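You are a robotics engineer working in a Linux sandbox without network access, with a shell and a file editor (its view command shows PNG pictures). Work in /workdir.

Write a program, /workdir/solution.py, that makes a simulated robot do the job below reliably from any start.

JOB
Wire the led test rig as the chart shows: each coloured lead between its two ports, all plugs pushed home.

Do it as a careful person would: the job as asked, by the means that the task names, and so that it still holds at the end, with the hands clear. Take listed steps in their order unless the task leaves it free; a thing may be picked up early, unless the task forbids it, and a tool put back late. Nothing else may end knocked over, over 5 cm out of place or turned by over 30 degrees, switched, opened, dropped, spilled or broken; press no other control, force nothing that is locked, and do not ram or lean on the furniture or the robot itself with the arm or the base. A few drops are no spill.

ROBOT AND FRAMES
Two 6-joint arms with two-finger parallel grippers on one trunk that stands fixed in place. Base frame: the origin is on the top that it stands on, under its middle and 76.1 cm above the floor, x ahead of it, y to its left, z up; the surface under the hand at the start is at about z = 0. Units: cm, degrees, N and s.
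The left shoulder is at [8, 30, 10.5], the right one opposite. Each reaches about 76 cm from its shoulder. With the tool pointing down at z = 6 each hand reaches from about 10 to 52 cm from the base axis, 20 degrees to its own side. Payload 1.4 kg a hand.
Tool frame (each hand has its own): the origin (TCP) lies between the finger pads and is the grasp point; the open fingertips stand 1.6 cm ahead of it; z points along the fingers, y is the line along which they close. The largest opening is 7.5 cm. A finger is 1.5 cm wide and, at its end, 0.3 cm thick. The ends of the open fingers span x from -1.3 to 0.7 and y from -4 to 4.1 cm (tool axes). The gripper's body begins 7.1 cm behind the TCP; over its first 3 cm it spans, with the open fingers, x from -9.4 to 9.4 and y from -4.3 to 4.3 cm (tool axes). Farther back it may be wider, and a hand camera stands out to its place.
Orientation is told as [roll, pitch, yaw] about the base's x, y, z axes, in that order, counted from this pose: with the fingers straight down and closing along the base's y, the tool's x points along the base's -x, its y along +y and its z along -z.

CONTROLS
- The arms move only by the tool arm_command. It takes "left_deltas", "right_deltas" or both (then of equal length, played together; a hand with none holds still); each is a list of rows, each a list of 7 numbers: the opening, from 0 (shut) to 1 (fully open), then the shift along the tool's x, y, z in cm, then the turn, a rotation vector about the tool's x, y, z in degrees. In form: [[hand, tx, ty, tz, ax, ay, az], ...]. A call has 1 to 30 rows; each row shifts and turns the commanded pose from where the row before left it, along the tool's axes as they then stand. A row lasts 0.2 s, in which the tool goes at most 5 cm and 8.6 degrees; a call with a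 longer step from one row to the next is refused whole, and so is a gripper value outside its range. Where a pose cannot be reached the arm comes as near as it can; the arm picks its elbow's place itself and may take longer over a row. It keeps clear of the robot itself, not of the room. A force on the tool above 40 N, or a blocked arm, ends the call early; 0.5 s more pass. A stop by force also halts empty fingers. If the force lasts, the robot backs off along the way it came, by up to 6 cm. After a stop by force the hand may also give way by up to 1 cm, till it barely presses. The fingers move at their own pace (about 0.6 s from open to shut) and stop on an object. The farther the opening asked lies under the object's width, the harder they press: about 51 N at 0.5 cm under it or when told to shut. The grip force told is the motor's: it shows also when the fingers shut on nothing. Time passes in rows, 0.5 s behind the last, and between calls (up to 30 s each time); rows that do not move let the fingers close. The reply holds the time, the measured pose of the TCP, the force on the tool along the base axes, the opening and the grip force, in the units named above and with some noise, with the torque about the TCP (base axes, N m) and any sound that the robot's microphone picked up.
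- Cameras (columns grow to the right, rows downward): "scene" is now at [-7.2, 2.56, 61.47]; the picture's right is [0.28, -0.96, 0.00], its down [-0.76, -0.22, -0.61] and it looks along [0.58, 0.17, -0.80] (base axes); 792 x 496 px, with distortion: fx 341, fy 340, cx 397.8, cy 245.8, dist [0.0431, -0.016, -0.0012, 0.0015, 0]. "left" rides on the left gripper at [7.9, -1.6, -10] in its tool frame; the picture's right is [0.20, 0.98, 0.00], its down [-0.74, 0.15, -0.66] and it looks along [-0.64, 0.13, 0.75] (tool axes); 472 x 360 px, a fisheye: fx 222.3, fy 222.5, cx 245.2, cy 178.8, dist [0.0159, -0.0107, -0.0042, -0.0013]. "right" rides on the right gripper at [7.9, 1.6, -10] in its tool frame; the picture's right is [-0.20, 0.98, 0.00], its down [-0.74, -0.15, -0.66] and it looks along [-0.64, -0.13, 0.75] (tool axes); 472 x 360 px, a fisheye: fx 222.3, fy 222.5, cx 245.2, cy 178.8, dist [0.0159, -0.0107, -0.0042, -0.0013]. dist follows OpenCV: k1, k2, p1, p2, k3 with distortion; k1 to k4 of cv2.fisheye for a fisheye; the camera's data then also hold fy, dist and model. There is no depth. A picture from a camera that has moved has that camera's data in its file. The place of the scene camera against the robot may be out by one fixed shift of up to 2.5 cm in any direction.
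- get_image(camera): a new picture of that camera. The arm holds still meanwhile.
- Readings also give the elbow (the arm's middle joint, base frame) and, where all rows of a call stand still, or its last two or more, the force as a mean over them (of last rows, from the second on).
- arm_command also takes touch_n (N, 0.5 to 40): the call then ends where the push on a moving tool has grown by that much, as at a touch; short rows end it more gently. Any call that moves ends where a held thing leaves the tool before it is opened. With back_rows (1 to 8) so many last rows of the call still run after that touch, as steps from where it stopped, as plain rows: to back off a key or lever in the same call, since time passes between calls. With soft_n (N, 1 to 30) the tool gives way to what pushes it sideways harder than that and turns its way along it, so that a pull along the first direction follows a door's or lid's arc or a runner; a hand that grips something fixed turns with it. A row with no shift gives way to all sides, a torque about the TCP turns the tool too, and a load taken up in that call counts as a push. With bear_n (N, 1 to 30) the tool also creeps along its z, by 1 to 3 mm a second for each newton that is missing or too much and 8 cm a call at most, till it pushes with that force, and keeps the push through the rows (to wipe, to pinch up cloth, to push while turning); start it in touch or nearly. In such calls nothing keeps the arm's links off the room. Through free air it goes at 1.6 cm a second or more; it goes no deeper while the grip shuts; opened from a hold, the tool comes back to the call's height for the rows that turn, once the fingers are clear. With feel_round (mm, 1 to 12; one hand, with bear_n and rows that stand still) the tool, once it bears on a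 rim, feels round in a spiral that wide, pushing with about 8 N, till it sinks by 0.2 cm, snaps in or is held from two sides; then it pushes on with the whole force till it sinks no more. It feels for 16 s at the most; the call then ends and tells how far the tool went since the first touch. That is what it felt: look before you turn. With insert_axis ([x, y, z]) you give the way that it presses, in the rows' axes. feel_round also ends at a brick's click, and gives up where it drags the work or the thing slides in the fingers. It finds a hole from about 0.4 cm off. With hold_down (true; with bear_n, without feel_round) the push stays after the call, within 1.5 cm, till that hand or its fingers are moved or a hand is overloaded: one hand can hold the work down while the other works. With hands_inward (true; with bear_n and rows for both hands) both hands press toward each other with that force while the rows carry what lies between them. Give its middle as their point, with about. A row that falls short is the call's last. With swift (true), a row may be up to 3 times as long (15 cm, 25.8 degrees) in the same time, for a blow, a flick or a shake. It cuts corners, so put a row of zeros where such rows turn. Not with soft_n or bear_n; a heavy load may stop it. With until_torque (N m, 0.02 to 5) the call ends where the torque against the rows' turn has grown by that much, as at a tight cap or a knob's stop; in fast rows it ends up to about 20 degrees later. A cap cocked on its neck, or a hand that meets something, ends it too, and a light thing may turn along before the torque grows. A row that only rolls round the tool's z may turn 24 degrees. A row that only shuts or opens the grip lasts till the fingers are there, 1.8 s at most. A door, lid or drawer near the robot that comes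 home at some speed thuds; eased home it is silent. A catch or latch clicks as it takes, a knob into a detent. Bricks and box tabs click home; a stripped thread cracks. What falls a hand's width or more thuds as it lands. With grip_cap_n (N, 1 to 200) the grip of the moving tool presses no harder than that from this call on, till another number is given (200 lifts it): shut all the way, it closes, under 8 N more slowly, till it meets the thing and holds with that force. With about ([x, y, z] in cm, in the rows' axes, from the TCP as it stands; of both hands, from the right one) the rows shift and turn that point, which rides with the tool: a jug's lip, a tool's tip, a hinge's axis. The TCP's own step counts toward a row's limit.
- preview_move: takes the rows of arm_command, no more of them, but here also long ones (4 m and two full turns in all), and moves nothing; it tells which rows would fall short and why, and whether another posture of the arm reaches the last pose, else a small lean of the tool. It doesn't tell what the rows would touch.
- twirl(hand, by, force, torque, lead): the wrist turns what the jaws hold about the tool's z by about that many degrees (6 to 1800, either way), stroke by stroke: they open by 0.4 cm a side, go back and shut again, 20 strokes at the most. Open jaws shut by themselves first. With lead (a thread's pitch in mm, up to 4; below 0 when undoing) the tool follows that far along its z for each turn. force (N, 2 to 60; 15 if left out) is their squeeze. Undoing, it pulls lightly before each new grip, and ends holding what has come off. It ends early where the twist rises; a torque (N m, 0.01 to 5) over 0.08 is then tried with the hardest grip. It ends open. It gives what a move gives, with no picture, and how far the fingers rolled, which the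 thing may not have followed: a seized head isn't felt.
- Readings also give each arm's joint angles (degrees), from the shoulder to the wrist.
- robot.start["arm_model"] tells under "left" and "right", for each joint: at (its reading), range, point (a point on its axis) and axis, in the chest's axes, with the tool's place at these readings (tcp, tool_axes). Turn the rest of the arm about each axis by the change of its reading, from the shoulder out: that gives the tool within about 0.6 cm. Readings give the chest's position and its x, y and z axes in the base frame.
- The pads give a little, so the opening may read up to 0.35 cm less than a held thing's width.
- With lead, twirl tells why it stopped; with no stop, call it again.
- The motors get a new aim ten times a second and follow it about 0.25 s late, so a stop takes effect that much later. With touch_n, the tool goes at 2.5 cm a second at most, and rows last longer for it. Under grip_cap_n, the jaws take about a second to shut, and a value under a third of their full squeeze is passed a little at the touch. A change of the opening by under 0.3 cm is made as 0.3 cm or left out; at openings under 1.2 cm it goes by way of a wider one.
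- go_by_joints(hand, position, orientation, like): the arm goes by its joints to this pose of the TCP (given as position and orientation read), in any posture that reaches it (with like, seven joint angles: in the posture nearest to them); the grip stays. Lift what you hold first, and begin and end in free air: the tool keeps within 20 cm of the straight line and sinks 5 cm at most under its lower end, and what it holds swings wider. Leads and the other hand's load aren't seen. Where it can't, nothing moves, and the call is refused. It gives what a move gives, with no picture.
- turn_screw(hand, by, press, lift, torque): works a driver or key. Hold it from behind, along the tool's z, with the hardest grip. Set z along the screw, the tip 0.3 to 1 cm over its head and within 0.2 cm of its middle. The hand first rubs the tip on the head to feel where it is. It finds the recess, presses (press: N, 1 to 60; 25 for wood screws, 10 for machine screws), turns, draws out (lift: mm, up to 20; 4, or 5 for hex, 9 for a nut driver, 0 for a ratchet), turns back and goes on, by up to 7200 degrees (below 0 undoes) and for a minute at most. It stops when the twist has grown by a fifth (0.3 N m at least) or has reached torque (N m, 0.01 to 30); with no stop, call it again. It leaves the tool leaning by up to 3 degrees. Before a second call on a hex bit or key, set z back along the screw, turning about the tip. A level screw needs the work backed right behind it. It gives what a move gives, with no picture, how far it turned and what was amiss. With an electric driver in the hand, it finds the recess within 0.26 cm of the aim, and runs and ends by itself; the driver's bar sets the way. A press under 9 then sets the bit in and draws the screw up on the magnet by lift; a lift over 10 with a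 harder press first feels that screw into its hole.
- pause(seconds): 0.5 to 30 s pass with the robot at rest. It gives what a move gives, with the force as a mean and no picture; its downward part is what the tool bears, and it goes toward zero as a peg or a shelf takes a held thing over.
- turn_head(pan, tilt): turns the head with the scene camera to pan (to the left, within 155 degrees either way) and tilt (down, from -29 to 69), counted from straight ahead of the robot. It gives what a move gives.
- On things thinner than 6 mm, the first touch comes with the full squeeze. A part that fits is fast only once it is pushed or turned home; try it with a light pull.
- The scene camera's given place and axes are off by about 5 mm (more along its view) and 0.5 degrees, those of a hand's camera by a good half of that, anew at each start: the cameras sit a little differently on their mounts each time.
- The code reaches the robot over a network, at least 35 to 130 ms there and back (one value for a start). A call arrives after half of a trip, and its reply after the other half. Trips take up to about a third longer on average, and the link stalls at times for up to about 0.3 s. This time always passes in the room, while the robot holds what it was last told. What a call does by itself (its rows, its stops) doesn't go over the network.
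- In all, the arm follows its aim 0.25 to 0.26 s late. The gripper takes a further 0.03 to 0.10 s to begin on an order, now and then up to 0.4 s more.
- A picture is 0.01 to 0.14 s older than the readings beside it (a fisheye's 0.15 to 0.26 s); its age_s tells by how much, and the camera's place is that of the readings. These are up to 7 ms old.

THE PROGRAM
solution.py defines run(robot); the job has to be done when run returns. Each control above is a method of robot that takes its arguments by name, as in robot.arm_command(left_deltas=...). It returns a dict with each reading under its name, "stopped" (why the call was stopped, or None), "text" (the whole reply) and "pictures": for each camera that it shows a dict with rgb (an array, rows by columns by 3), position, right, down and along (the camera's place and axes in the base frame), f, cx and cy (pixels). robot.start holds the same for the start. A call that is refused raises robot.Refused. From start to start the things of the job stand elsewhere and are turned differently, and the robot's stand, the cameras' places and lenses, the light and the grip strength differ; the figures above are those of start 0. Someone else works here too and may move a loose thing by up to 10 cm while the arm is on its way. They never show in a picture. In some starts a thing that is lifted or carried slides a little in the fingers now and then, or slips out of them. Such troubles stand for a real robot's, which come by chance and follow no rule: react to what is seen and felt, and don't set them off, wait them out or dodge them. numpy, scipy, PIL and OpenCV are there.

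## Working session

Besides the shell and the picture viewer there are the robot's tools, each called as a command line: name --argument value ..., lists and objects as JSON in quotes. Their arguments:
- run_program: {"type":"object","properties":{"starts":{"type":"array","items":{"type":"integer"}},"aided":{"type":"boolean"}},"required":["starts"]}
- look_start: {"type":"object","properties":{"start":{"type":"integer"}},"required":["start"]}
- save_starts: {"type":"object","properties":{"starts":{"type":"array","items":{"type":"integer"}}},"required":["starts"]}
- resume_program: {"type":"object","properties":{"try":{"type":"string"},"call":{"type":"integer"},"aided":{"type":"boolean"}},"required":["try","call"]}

Start 0 reads:
t: 0.0
left_position: [39.97, 29.31, 11.63]
left_orientation: [-1.0, -0.2, 0.5]
left_ft_force: [0.5, 0.1, -0.1]
left_ft_torque: [-0.02, 0.0, 0.02]
left_grip_width: 7.51
left_grasp_force: 0.0
left_joint angles: [0.6, 24.8, 0.0, 76.2, 78.8, 89.0, 1.0]
left_elbow: [19.1, 29.9, 34.5]
right_position: [39.93, -29.33, 12.25]
right_orientation: [1.0, 0.5, -0.4]
right_ft_force: [0.3, 0.0, 0.1]
right_ft_torque: [0.0, 0.01, -0.03]
right_grip_width: 7.51
right_grasp_force: 0.0
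right_joint angles: [0.5, 25.5, 0.0, 73.9, 81.1, 89.0, 1.0]
right_elbow: [19.41, -29.92, 34.31]
chest position: [0.01, 0.01, 10.49]
chest axes: [[1.0, 0.0, 0.0], [0.0, 1.0, 0.0], [0.0, 0.0, 1.0]]
head pan, tilt: [16.2, 52.8]
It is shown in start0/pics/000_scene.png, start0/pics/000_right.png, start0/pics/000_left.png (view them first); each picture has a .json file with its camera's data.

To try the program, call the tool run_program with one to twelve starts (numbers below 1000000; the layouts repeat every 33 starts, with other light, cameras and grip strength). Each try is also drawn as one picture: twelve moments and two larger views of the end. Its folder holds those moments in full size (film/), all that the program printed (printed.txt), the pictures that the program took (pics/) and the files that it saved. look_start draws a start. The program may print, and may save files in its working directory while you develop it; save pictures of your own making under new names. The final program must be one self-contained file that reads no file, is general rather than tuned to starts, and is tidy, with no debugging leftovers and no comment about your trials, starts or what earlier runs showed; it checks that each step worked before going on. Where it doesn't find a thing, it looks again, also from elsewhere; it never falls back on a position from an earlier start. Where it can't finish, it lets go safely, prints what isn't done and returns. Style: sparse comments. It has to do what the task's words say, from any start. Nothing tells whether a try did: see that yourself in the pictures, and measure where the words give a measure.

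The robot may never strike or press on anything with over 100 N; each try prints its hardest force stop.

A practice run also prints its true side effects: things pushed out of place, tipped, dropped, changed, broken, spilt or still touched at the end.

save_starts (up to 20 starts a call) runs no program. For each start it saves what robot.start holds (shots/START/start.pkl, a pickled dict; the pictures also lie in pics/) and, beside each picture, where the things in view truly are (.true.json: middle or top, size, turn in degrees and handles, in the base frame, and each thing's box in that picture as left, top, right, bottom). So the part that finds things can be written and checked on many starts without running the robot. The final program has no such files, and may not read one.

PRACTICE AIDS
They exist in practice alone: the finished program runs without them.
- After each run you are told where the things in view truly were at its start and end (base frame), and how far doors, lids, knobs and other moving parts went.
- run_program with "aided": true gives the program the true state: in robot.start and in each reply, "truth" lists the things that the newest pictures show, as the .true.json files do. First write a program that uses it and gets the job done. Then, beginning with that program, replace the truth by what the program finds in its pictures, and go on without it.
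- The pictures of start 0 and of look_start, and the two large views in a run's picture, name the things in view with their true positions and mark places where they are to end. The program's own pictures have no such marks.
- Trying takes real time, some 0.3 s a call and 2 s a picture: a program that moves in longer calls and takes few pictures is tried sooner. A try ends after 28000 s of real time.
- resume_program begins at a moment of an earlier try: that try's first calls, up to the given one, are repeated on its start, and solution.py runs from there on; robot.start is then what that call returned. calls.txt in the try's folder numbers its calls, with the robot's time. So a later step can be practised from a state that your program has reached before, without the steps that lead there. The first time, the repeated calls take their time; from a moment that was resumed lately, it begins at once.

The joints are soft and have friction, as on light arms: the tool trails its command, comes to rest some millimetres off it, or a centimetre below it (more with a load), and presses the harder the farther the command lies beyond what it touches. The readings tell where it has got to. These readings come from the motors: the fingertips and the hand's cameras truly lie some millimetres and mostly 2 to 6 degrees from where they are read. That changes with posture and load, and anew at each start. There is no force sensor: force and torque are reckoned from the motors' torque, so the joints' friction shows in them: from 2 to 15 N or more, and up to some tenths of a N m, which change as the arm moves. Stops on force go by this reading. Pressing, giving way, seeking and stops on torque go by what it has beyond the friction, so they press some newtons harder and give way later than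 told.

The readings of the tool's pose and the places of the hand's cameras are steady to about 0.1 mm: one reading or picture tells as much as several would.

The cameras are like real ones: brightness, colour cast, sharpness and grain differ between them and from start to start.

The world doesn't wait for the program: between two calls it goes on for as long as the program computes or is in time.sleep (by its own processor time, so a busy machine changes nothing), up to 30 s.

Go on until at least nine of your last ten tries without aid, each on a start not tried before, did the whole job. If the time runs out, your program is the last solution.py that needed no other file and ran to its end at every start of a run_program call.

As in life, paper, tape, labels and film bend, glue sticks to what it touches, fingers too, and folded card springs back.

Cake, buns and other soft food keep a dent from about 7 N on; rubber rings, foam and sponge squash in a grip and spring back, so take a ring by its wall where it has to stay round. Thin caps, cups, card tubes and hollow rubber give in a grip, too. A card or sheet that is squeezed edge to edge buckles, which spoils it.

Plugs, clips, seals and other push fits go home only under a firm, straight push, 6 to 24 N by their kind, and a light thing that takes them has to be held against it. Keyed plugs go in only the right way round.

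```bash
cd /workdir; ls -laR . | head -50; cat start0/pics/*.json; nproc; free -g; python3 -c "import numpy, scipy, cv2, sys; print(sys.version, numpy.__version__, scipy.__version__, cv2.__version__)"; pip list 2>/dev/null
```

```text
.:
total 16
drwxr-xr-x  4 agent agent 4096 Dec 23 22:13 .
drwxr-xr-x 22 root  root  4096 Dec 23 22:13 ..
drwxr-xr-x  2 agent agent 4096 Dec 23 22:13 pics
drwxr-xr-x  3 agent agent 4096 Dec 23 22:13 start0

./pics:
total 8
drwxr-xr-x 2 agent agent 4096 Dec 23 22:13 .
drwxr-xr-x 4 agent agent 4096 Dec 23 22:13 ..

./start0:
total 12
drwxr-xr-x 3 agent agent 4096 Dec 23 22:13 .
drwxr-xr-x 4 agent agent 4096 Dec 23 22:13 ..
drwxr-xr-x 2 agent agent 4096 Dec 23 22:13 pics

./start0/pics:
total 1096
drwxr-xr-x 2 agent agent   4096 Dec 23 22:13 .
drwxr-xr-x 3 agent agent   4096 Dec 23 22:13 ..
-rw-r--r-- 1 agent agent    273 Jan  1  1970 000_left.json
-rw-r--r-- 1 agent agent 258530 Jan  1  1970 000_left.png
-rw-r--r-- 1 agent agent    272 Jan  1  1970 000_right.json
-rw-r--r-- 1 agent agent 197352 Jan  1  1970 000_right.png
-rw-r--r-- 1 agent agent    271 Jan  1  1970 000_scene.json
-rw-r--r-- 1 agent agent 638020 Jan  1  1970 000_scene.png
{"position": [32.05, 27.77, 21.7], "right": [-0.2102, 0.9775, -0.0167], "down": [0.7348, 0.1693, 0.6567], "along": [0.6448, 0.1258, -0.7539], "f": 222.3, "cx": 245.2, "cy": 178.8, "fy": 222.5, "dist": [0.0159, -0.0107, -0.0042, -0.0013], "model": "fisheye", "age_s": 0.222}{"position": [32.23, -27.81, 22.31], "right": [0.2109, 0.9774, 0.016], "down": [0.7424, -0.1708, 0.6479], "along": [0.636, -0.1248, -0.7616], "f": 222.3, "cx": 245.2, "cy": 178.8, "fy": 222.5, "dist": [0.0159, -0.0107, -0.0042, -0.0013], "model": "fisheye", "age_s": 0.22}{"position": [-7.2, 2.56, 61.47], "right": [0.2791, -0.9603, 0.0], "down":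 [-0.7645, -0.2222, -0.6051], "along": [0.5811, 0.1689, -0.7961], "f": 341.0, "cx": 397.8, "cy": 245.8, "fy": 340.0, "dist": [0.0431, -0.016, -0.0012, 0.0015, 0], "model": "radial", "age_s": 0.021}2
               total        used        free      shared  buff/cache   available
Mem:               3           0           3           0           0           3
Swap:              0           0           0
3.13.15 (main, Aug  5 2026, 12:25:43) [GCC 15.3.0] 2.3.5 1.16.1 4.12.0
```

View /workdir/start0/pics/000_scene.png

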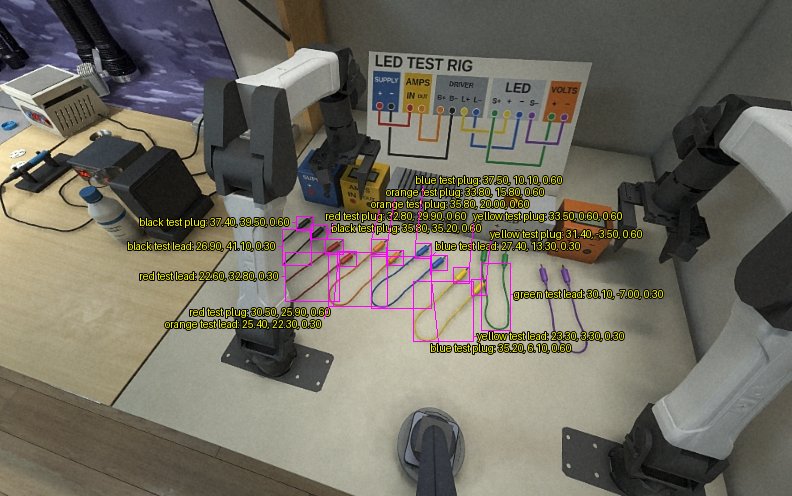

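View /workdir/start0/pics/000_left.png

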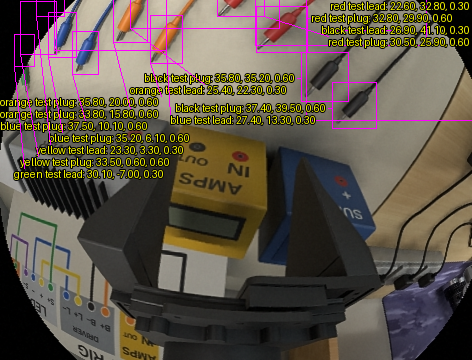

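View /workdir/start0/pics/000_right.png

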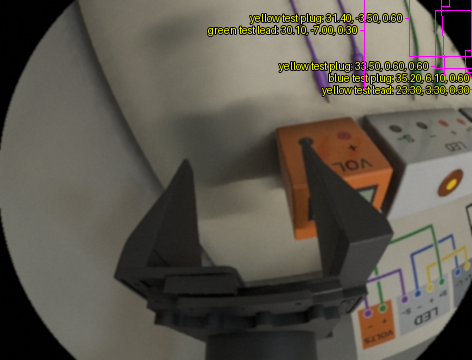

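save_starts --starts '[0,1,2,3,4,5,6,7,8,9,10,11,12,13,14,15,16,17,18,19]'

```text
shots/0: start.pkl, pics/000_scene.true.json, pics/000_right.true.json, pics/000_left.true.json
shots/1: start.pkl, pics/000_scene.true.json, pics/000_right.true.json, pics/000_left.true.json
shots/2: start.pkl, pics/000_scene.true.json, pics/000_right.true.json, pics/000_left.true.json
shots/3: start.pkl, pics/000_scene.true.json, pics/000_right.true.json, pics/000_left.true.json
shots/4: start.pkl, pics/000_scene.true.json, pics/000_right.true.json, pics/000_left.true.json
shots/5: start.pkl, pics/000_scene.true.json, pics/000_right.true.json, pics/000_left.true.json
shots/6: start.pkl, pics/000_scene.true.json, pics/000_right.true.json, pics/000_left.true.json
shots/7: start.pkl, pics/000_scene.true.json, pics/000_right.true.json, pics/000_left.true.json
shots/8: start.pkl, pics/000_scene.true.json, pics/000_right.true.json, pics/000_left.true.json
shots/9: start.pkl, pics/000_scene.true.json, pics/000_right.true.json, pics/000_left.true.json
shots/10: start.pkl, pics/000_scene.true.json, pics/000_right.true.json, pics/000_left.true.json
shots/11: start.pkl, pics/000_scene.true.json, pics/000_right.true.json, pics/000_left.true.json
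shots/12: start.pkl, pics/000_scene.true.json, pics/000_right.true.json, pics/000_left.true.json
shots/13: start.pkl, pics/000_scene.true.json, pics/000_right.true.json, pics/000_left.true.json
shots/14: start.pkl, pics/000_scene.true.json, pics/000_right.true.json, pics/000_left.true.json
shots/15: start.pkl, pics/000_scene.true.json, pics/000_right.true.json, pics/000_left.true.json
shots/16: start.pkl, pics/000_scene.true.json, pics/000_right.true.json, pics/000_left.true.json
shots/17: start.pkl, pics/000_scene.true.json, pics/000_right.true.json, pics/000_left.true.json
shots/18: start.pkl, pics/000_scene.true.json, pics/000_right.true.json, pics/000_left.true.json
shots/19: start.pkl, pics/000_scene.true.json, pics/000_right.true.json, pics/000_left.true.json
```

look_start --start 1

```text
t: 0.0
left_position: [39.93, 29.24, 11.44]
left_orientation: [-1.1, -0.1, 0.5]
left_ft_force: [-0.3, -0.6, 0.4]
left_ft_torque: [0.02, -0.01, 0.0]
left_grip_width: 7.51
left_grasp_force: 0.1
left_joint angles: [0.6, 24.9, 0.0, 76.6, 78.5, 88.9, 1.1]
left_elbow: [19.1, 29.91, 34.51]
right_position: [39.9, -29.32, 12.19]
right_orientation: [1.0, 0.7, -0.6]
right_ft_force: [-0.2, 1.0, -1.1]
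right_ft_torque: [-0.01, -0.03, -0.01]
right_grip_width: 7.51
right_grasp_force: 0.0
right_joint angles: [0.5, 25.6, 0.0, 74.0, 81.1, 89.0, 1.1]
right_elbow: [19.41, -29.91, 34.3]
chest position: [0.01, 0.01, 10.48]
chest axes: [[1.0, 0.0, 0.0], [0.0, 1.0, 0.0], [0.0, 0.0, 1.0]]
head pan, tilt: [8.0, 49.0]
pictures: runs/002_start1/pics/000_scene.png, runs/002_start1/pics/000_right.png, runs/002_start1/pics/000_left.png
```

```bash
cd /workdir; ls -R shots/0; cat shots/0/pics/000_scene.true.json; echo; python3 -c "
import pickle
d=pickle.load(open('shots/0/start.pkl','rb'))
for k,v in d.items():
    if k!='pictures': print(k,':',v)
print({k:{a:(b if a!='rgb' else b.shape) for a,b in v.items()} for k,v in d['pictures'].items()})
"
```

```text
shots/0:
pics
start.pkl

shots/0/pics:
000_left.json
000_left.png
000_left.true.json
000_right.json
000_right.png
000_right.true.json
000_scene.json
000_scene.png
000_scene.true.json
{"time_s": 0.0, "things": [{"name": "black test lead", "centre": [26.9, 41.1, 0.3], "corners": [[35.0, 40.4, 0.6], [21.7, 44.8, 0.2], [20.6, 41.8, 0.2], [33.4, 36.1, 0.6]], "top_z": 0.6, "box": [282, 229, 311, 265]}, {"name": "black test plug", "centre": [37.4, 39.5, 0.6], "size": [1.3, 1.3, 5.0], "yaw": -111.0, "tilt": 90, "foot_top_z": [0.0, 1.3], "box": [296, 216, 313, 230]}, {"name": "black test plug", "centre": [35.8, 35.2, 0.6], "size": [1.3, 1.3, 5.0], "yaw": -111.0, "tilt": 90, "foot_top_z": [0.0, 1.3], "box": [310, 225, 327, 239]}, {"name": "red test lead", "centre": [22.6, 32.8, 0.3], "corners": [[30.5, 31.2, 0.6], [18.0, 37.1, 0.2], [16.6, 34.1, 0.2], [28.3, 27.1, 0.6]], "top_z": 0.6, "box": [285, 252, 339, 301]}, {"name": "red test plug", "centre": [32.8, 29.9, 0.6], "size": [1.3, 1.3, 5.0], "yaw": -119.0, "tilt": 90, "foot_top_z": [0.0, 1.3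], "box": [325, 239, 343, 254]}, {"name": "red test plug", "centre": [30.5, 25.9, 0.6], "size": [1.3, 1.3, 5.0], "yaw": -119.0, "tilt": 90, "foot_top_z": [0.0, 1.3], "box": [337, 251, 356, 266]}, {"name": "orange test lead", "centre": [25.4, 22.3, 0.3], "corners": [[33.4, 21.1, 0.6], [21.0, 26.3, 0.2], [19.3, 23.2, 0.2], [31.4, 16.9, 0.6]], "top_z": 0.6, "box": [328, 252, 387, 306]}, {"name": "orange test plug", "centre": [35.8, 20.0, 0.6], "size": [1.3, 1.3, 5.0], "yaw": -116.0, "tilt": 90, "foot_top_z": [0.0, 1.3], "box": [371, 239, 387, 254]}, {"name": "orange test plug", "centre": [33.8, 15.8, 0.6], "size": [1.3, 1.3, 5.0], "yaw": -116.0, "tilt": 90, "foot_top_z": [0.0, 1.3], "box": [386, 250, 403, 265]}, {"name": "blue test lead", "centre": [27.4, 13.3, 0.3], "corners": [[35.3, 11.4, 0.6], [22.6, 17.5, 0.2], [21.4, 14.7, 0.2], [33.0, 7.4, 0.6]], "top_z": 0.6, "box": [371, 256, 431, 308]}, {"name": "blue test plug", "centre": [37.5, 10.1, 0.6], "size": [1.3, 1.3, 5.0], "yaw": -120.0, "tilt": 90, "foot_top_z": [0.0, 1.3], "box": [415, 243, 431, 258]}, {"name": "blue test plug", "centre": [35.2, 6.1, 0.6], "size": [1.3, 1.3, 5.0], "yaw": -120.0, "tilt": 90, "foot_top_z": [0.0, 1.3], "box": [430, 255, 447, 270]}, {"name": "yellow test lead", "centre": [23.3, 3.3, 0.3], "corners": [[31.2, 1.8, 0.6], [18.9, 7.4, 0.2], [17.1, 4.3, 0.2], [29.1, -2.3, 0.6]], "top_z": 0.6, "box": [413, 281, 473, 341]}, {"name": "yellow test plug", "centre": [33.5, 0.6, 0.6], "size": [1.3, 1.3, 5.0], "yaw": -117.0, "tilt": 90, "foot_top_z": [0.0, 1.3], "box": [453, 267, 469, 283]}, {"name": "yellow test plug", "centre": [31.4, -3.5, 0.6], "size": [1.3, 1.3, 5.0], "yaw": -117.0, "tilt": 90, "foot_top_z": [0.0, 1.3], "box": [471, 279, 486, 295]}, {"name": "green test lead", "centre": [30.1, -7.0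, 0.3], "corners": [[37.7, -7.9, 0.6], [37.7, -3.3, 0.6], [23.6, -6.7, 0.2], [24.3, -9.8, 0.2]], "top_z": 0.6, "box": [481, 263, 510, 330]}]}
stopped : None
text : t: 0.0
left_position: [39.97, 29.31, 11.63]
left_orientation: [-1.0, -0.2, 0.5]
left_ft_force: [0.5, 0.1, -0.1]
left_ft_torque: [-0.02, 0.0, 0.02]
left_grip_width: 7.51
left_grasp_force: 0.0
left_joint angles: [0.6, 24.8, 0.0, 76.2, 78.8, 89.0, 1.0]
left_elbow: [19.1, 29.9, 34.5]
right_position: [39.93, -29.33, 12.25]
right_orientation: [1.0, 0.5, -0.4]
right_ft_force: [0.3, 0.0, 0.1]
right_ft_torque: [0.0, 0.01, -0.03]
right_grip_width: 7.51
right_grasp_force: 0.0
right_joint angles: [0.5, 25.5, 0.0, 73.9, 81.1, 89.0, 1.0]
right_elbow: [19.41, -29.92, 34.31]
chest position: [0.01, 0.01, 10.49]
chest axes: [[1.0, 0.0, 0.0], [0.0, 1.0, 0.0], [0.0, 0.0, 1.0]]
head pan, tilt: [16.2, 52.8]
t : 0.0
left_position : [39.97, 29.31, 11.63]
left_orientation : [-1.0, -0.2, 0.5]
left_ft_force : [0.5, 0.1, -0.1]
left_ft_torque : [-0.02, 0.0, 0.02]
left_grip_width : 7.51
left_grasp_force : 0.0
left_joint angles : [0.6, 24.8, 0.0, 76.2, 78.8, 89.0, 1.0]
left_elbow : [19.1, 29.9, 34.5]
right_position : [39.93, -29.33, 12.25]
right_orientation : [1.0, 0.5, -0.4]
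right_ft_force : [0.3, 0.0, 0.1]
right_ft_torque : [0.0, 0.01, -0.03]
right_grip_width : 7.51
right_grasp_force : 0.0
right_joint angles : [0.5, 25.5, 0.0, 73.9, 81.1, 89.0, 1.0]
right_elbow : [19.41, -29.92, 34.31]
chest position : [0.01, 0.01, 10.49]
chest axes : [[1.0, 0.0, 0.0], [0.0, 1.0, 0.0], [0.0, 0.0, 1.0]]
head pan, tilt : [16.2, 52.8]
arm_model : {'left': {'at': [0.56, 24.83, 0.0, 76.18, 78.79, 89.01, 1.01], 'range': [[-148.0, 173.0], [-88.0, 118.0], [0.0, 0.0], [2.0, 175.0], [-88.0, 88.0], [2.0, 178.0], [-118.0, 118.0]], 'point': [[6.0, 30.0, -4.09], [8.0, 29.98, 0.0], [8.0, 29.98, 0.0], [19.09, 29.87, 23.96], [44.28, 29.62, 25.17], [48.25, 29.59, 17.79], [44.32, 29.57, 14.25]], 'axis': [[0.0, 0.0, -1.0], [0.0097, 1.0, 0.0], [0.0, 0.0, 0.0], [0.0097, 1.0, 0.0], [0.0097, 1.0, 0.0], [0.9999, -0.0097, 0.0035], [-0.0033, 0.0172, 0.9998]], 'slides': [False, False, False, False, False, False, False], 'tcp': [39.96, 29.31, 1.13], 'tool_axes': [[-1.0, -0.0079, -0.0032], [-0.0078, 0.9998, -0.0173], [0.0033, -0.0172, -0.9998]]}, 'right': {'at': [0.51, 25.55, 0.0, 73.86, 81.06, 89.0, 0.96], 'range': [[-148.0, 173.0], [-88.0, 118.0], [0.0, 0.0], [2.0, 175.0], [-88.0, 88.0], [2.0, 178.0], [-118.0, 118.0]], 'point': [[6.0, -30.0, -4.09], [8.0, -29.98, 0.0], [8.0, -29.98, 0.0], [19.38, -29.88, 23.82], [44.53, -29.66, 25.74], [48.42, -29.62, 18.31], [44.45, -29.6, 14.81]], 'axis': [[0.0, 0.0, 1.0], [-0.0089, 1.0, 0.0], [0.0, 0.0, 0.0], [-0.0089, 1.0, 0.0], [-0.0089, 1.0, 0.0], [-0.9999, -0.0089, 0.0081], [-0.0082, 0.0174, -0.9998]], 'slides': [False, False, False, False, False, False, False], 'tcp': [39.94, -29.33, 1.75], 'tool_axes': [[-0.9999, 0.0079, 0.0084], [0.008, 0.9998, 0.0174], [-0.0082, 0.0174, -0.9998]]}}
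{'scene': {'position': array([-7.2 ,  2.56, 61.47]), 'right': array([ 0.2791, -0.9603,  0.    ]), 'down': array([-0.7645, -0.2222, -0.6051]), 'along': array([ 0.5811,  0.1689, -0.7961]), 'f': 341.0, 'cx': 397.8, 'cy': 245.8, 'fy': 340.0, 'dist': array([ 0.0431, -0.016 , -0.0012,  0.0015,  0.    ]), 'model': 'radial', 'age_s': 0.021, 'rgb': (496, 792, 3)}, 'right': {'position': array([ 32.23, -27.81,  22.31]), 'right': array([0.2109, 0.9774, 0.016 ]), 'down': array([ 0.7424, -0.1708,  0.6479]), 'along': array([ 0.636 , -0.1248, -0.7616]), 'f': 222.3, 'cx': 245.2, 'cy': 178.8, 'fy': 222.5, 'dist': array([ 0.0159, -0.0107, -0.0042, -0.0013]), 'model': 'fisheye', 'age_s': 0.22, 'rgb': (360, 472, 3)}, 'left': {'position': array([32.05, 27.77, 21.7 ]), 'right': array([-0.2102,  0.9775, -0.0167]), 'down': array([0.7348, 0.1693, 0.6567]), 'along': array([ 0.6448,  0.1258, -0.7539]), 'f': 222.3, 'cx': 245.2, 'cy': 178.8, 'fy': 222.5, 'dist': array([ 0.0159, -0.0107, -0.0042, -0.0013]), 'model': 'fisheye', 'age_s': 0.222, 'rgb': (360, 472, 3)}}
```

View /workdir/runs/002_start1/pics/000_scene.png

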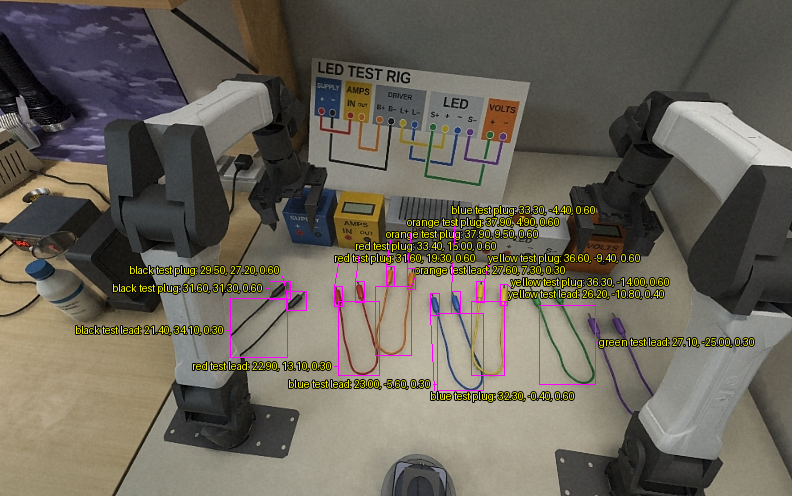

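save_starts --starts '[20,21,22,23,24,25,26,27,28,29,30,31,32]'

```text
shots/20: start.pkl, pics/000_scene.true.json, pics/000_right.true.json, pics/000_left.true.json
shots/21: start.pkl, pics/000_scene.true.json, pics/000_right.true.json, pics/000_left.true.json
shots/22: start.pkl, pics/000_scene.true.json, pics/000_right.true.json, pics/000_left.true.json
shots/23: start.pkl, pics/000_scene.true.json, pics/000_right.true.json, pics/000_left.true.json
shots/24: start.pkl, pics/000_scene.true.json, pics/000_right.true.json, pics/000_left.true.json
shots/25: start.pkl, pics/000_scene.true.json, pics/000_right.true.json, pics/000_left.true.json
shots/26: start.pkl, pics/000_scene.true.json, pics/000_right.true.json, pics/000_left.true.json
shots/27: start.pkl, pics/000_scene.true.json, pics/000_right.true.json, pics/000_left.true.json
shots/28: start.pkl, pics/000_scene.true.json, pics/000_right.true.json, pics/000_left.true.json
shots/29: start.pkl, pics/000_scene.true.json, pics/000_right.true.json, pics/000_left.true.json
shots/30: start.pkl, pics/000_scene.true.json, pics/000_right.true.json, pics/000_left.true.json
shots/31: start.pkl, pics/000_scene.true.json, pics/000_right.true.json, pics/000_left.true.json
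shots/32: start.pkl, pics/000_scene.true.json, pics/000_right.true.json, pics/000_left.true.json
```

```bash
cd /workdir; mkdir -p v; python3 -c "
import cv2, numpy as np
for g in range(0,33,6):
    ims=[cv2.imread(f'shots/{i}/pics/000_scene.png') for i in range(g,min(33,g+6))]
    for i,im in enumerate(ims): cv2.putText(im,str(g+i),(10,30),0,1,(0,255,255),2)
    while len(ims)<6: ims.append(ims[0]*0)
    cv2.imwrite(f'v/sheet{g}.png',np.vstack([np.hstack(ims[k:k+2]) for k in (0,2,4)]))
"
```

```text
(no output)
```

View /workdir/v/sheet0.png

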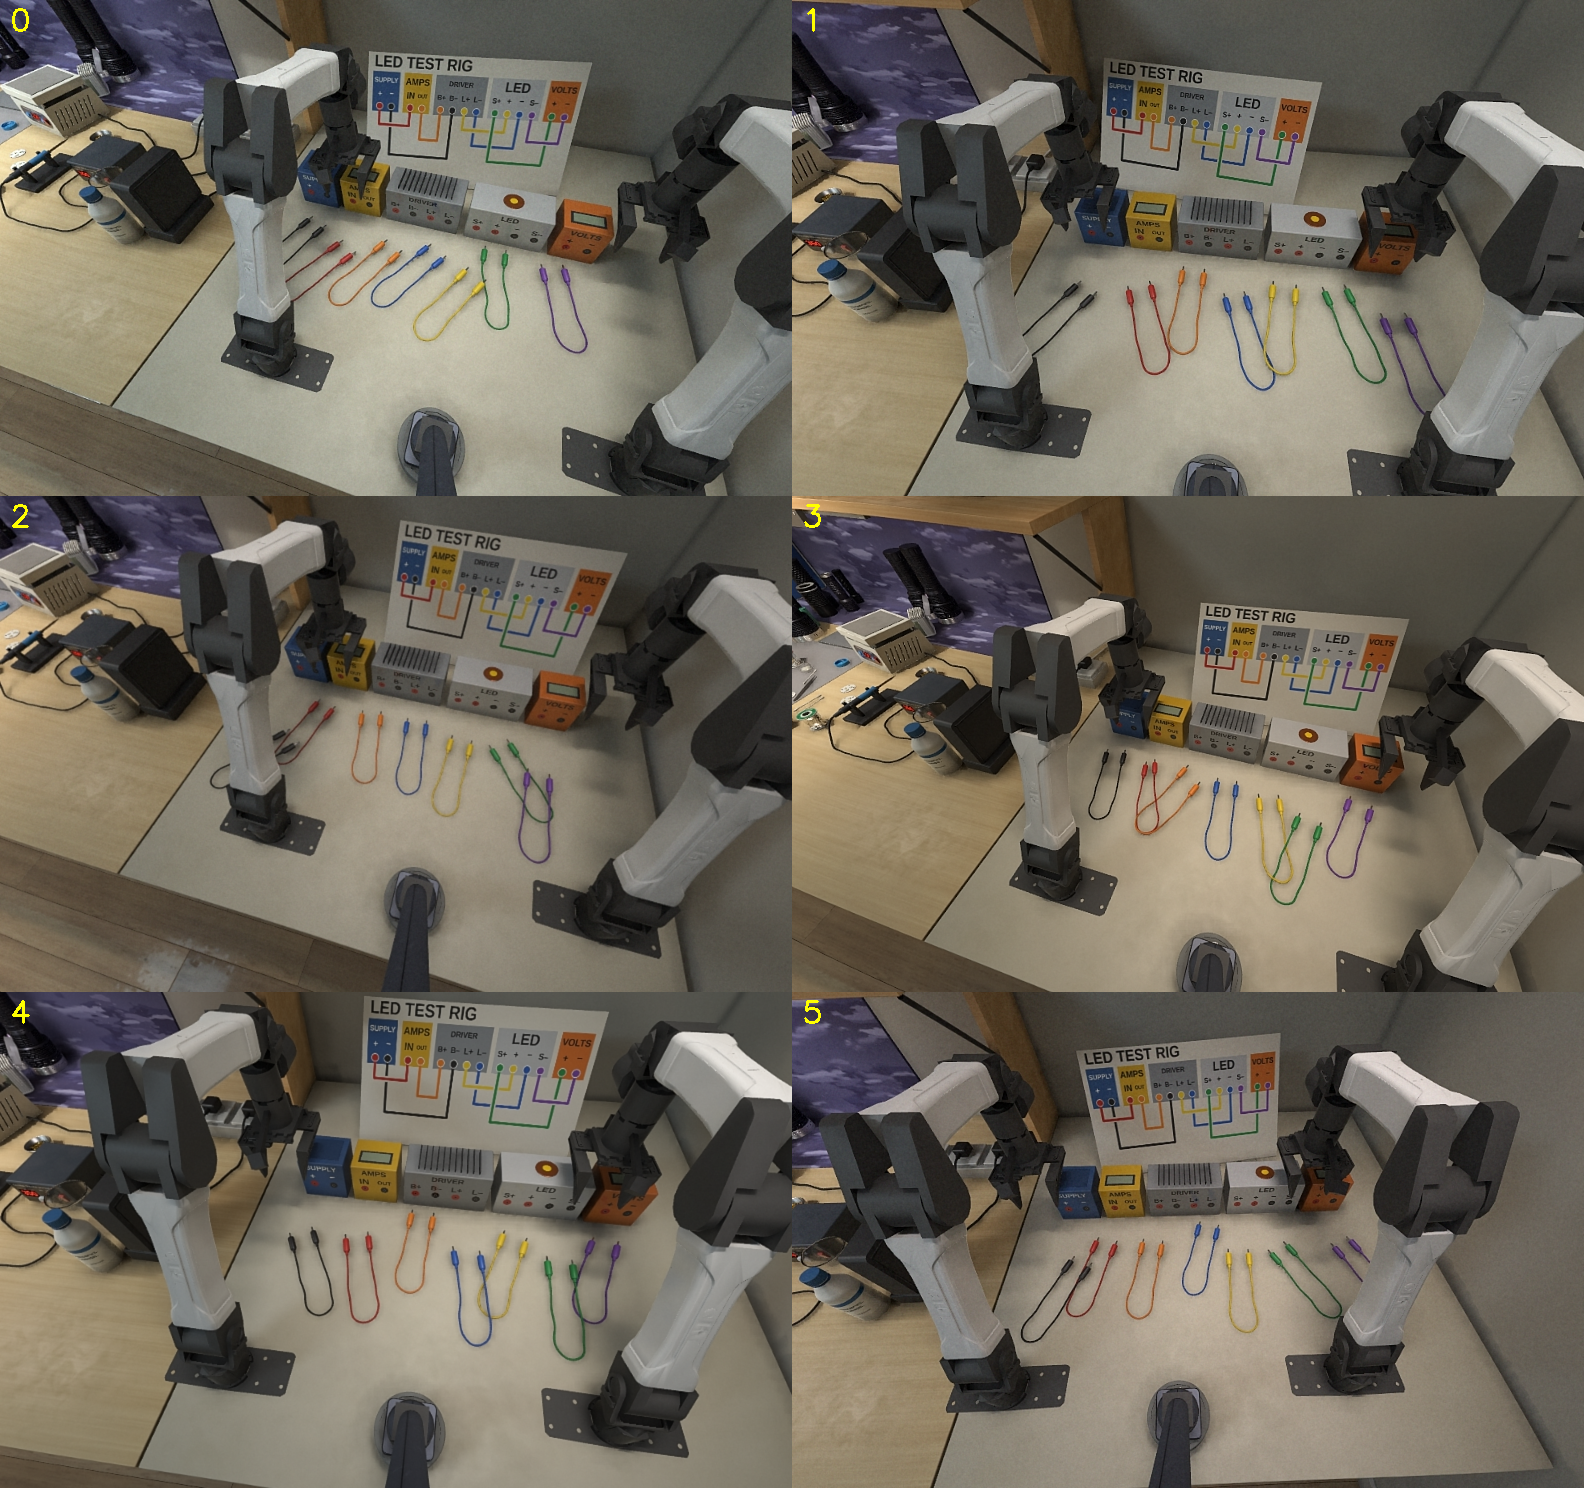

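View /workdir/v/sheet6.png

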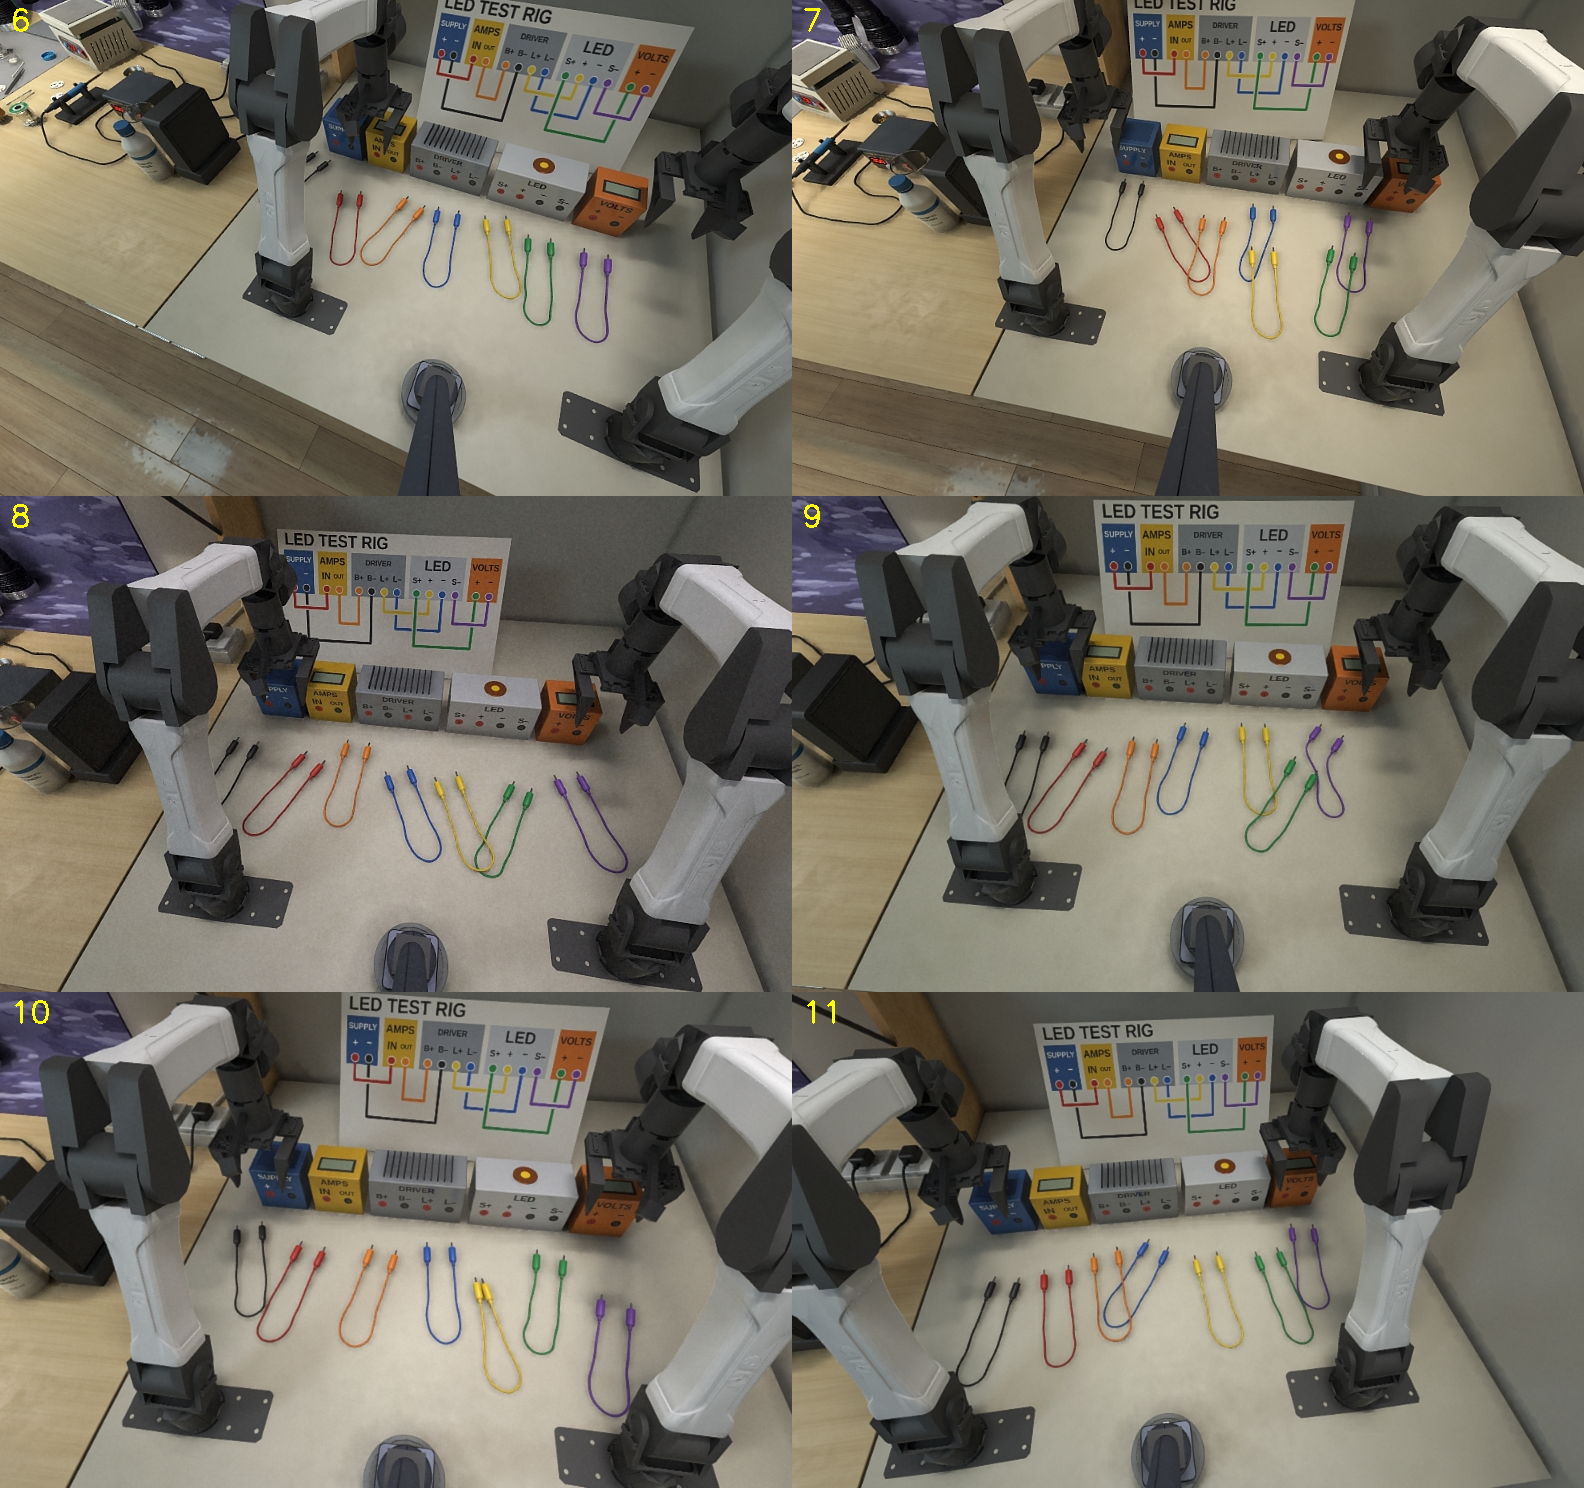

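```bash
cd /workdir; python3 -c "
import cv2, numpy as np,pickle
def proj(c,P):
    d=np.array(P)-c['position']; x=d@c['right']/(d@c['along']); y=d@c['down']/(d@c['along']); return c['cx']+c['f']*x,c['cy']+c['fy']*y
ims=[]
for i in range(12,33):
    c=pickle.load(open(f'shots/{i}/start.pkl','rb'))['pictures']['scene']
    u,v=proj(c,[42,0,5]); u=int(u); v=int(v)
    im=cv2.copyMakeBorder(c['rgb'][:,:,::-1],300,300,300,300,0)[v+300-190:v+300+180,u+300-240:u+300+240].copy()
    cv2.putText(im,str(i),(10,30),0,1,(0,255,255),2); ims.append(im)
ims+= [ims[0]*0]*3
cv2.imwrite('v/a.png',np.vstack([np.hstack(ims[k:k+4]) for k in (0,4,8)]))
cv2.imwrite('v/b.png',np.vstack([np.hstack(ims[k:k+4]) for k in (12,16,20)]))
"
```

```text
(no output)
```

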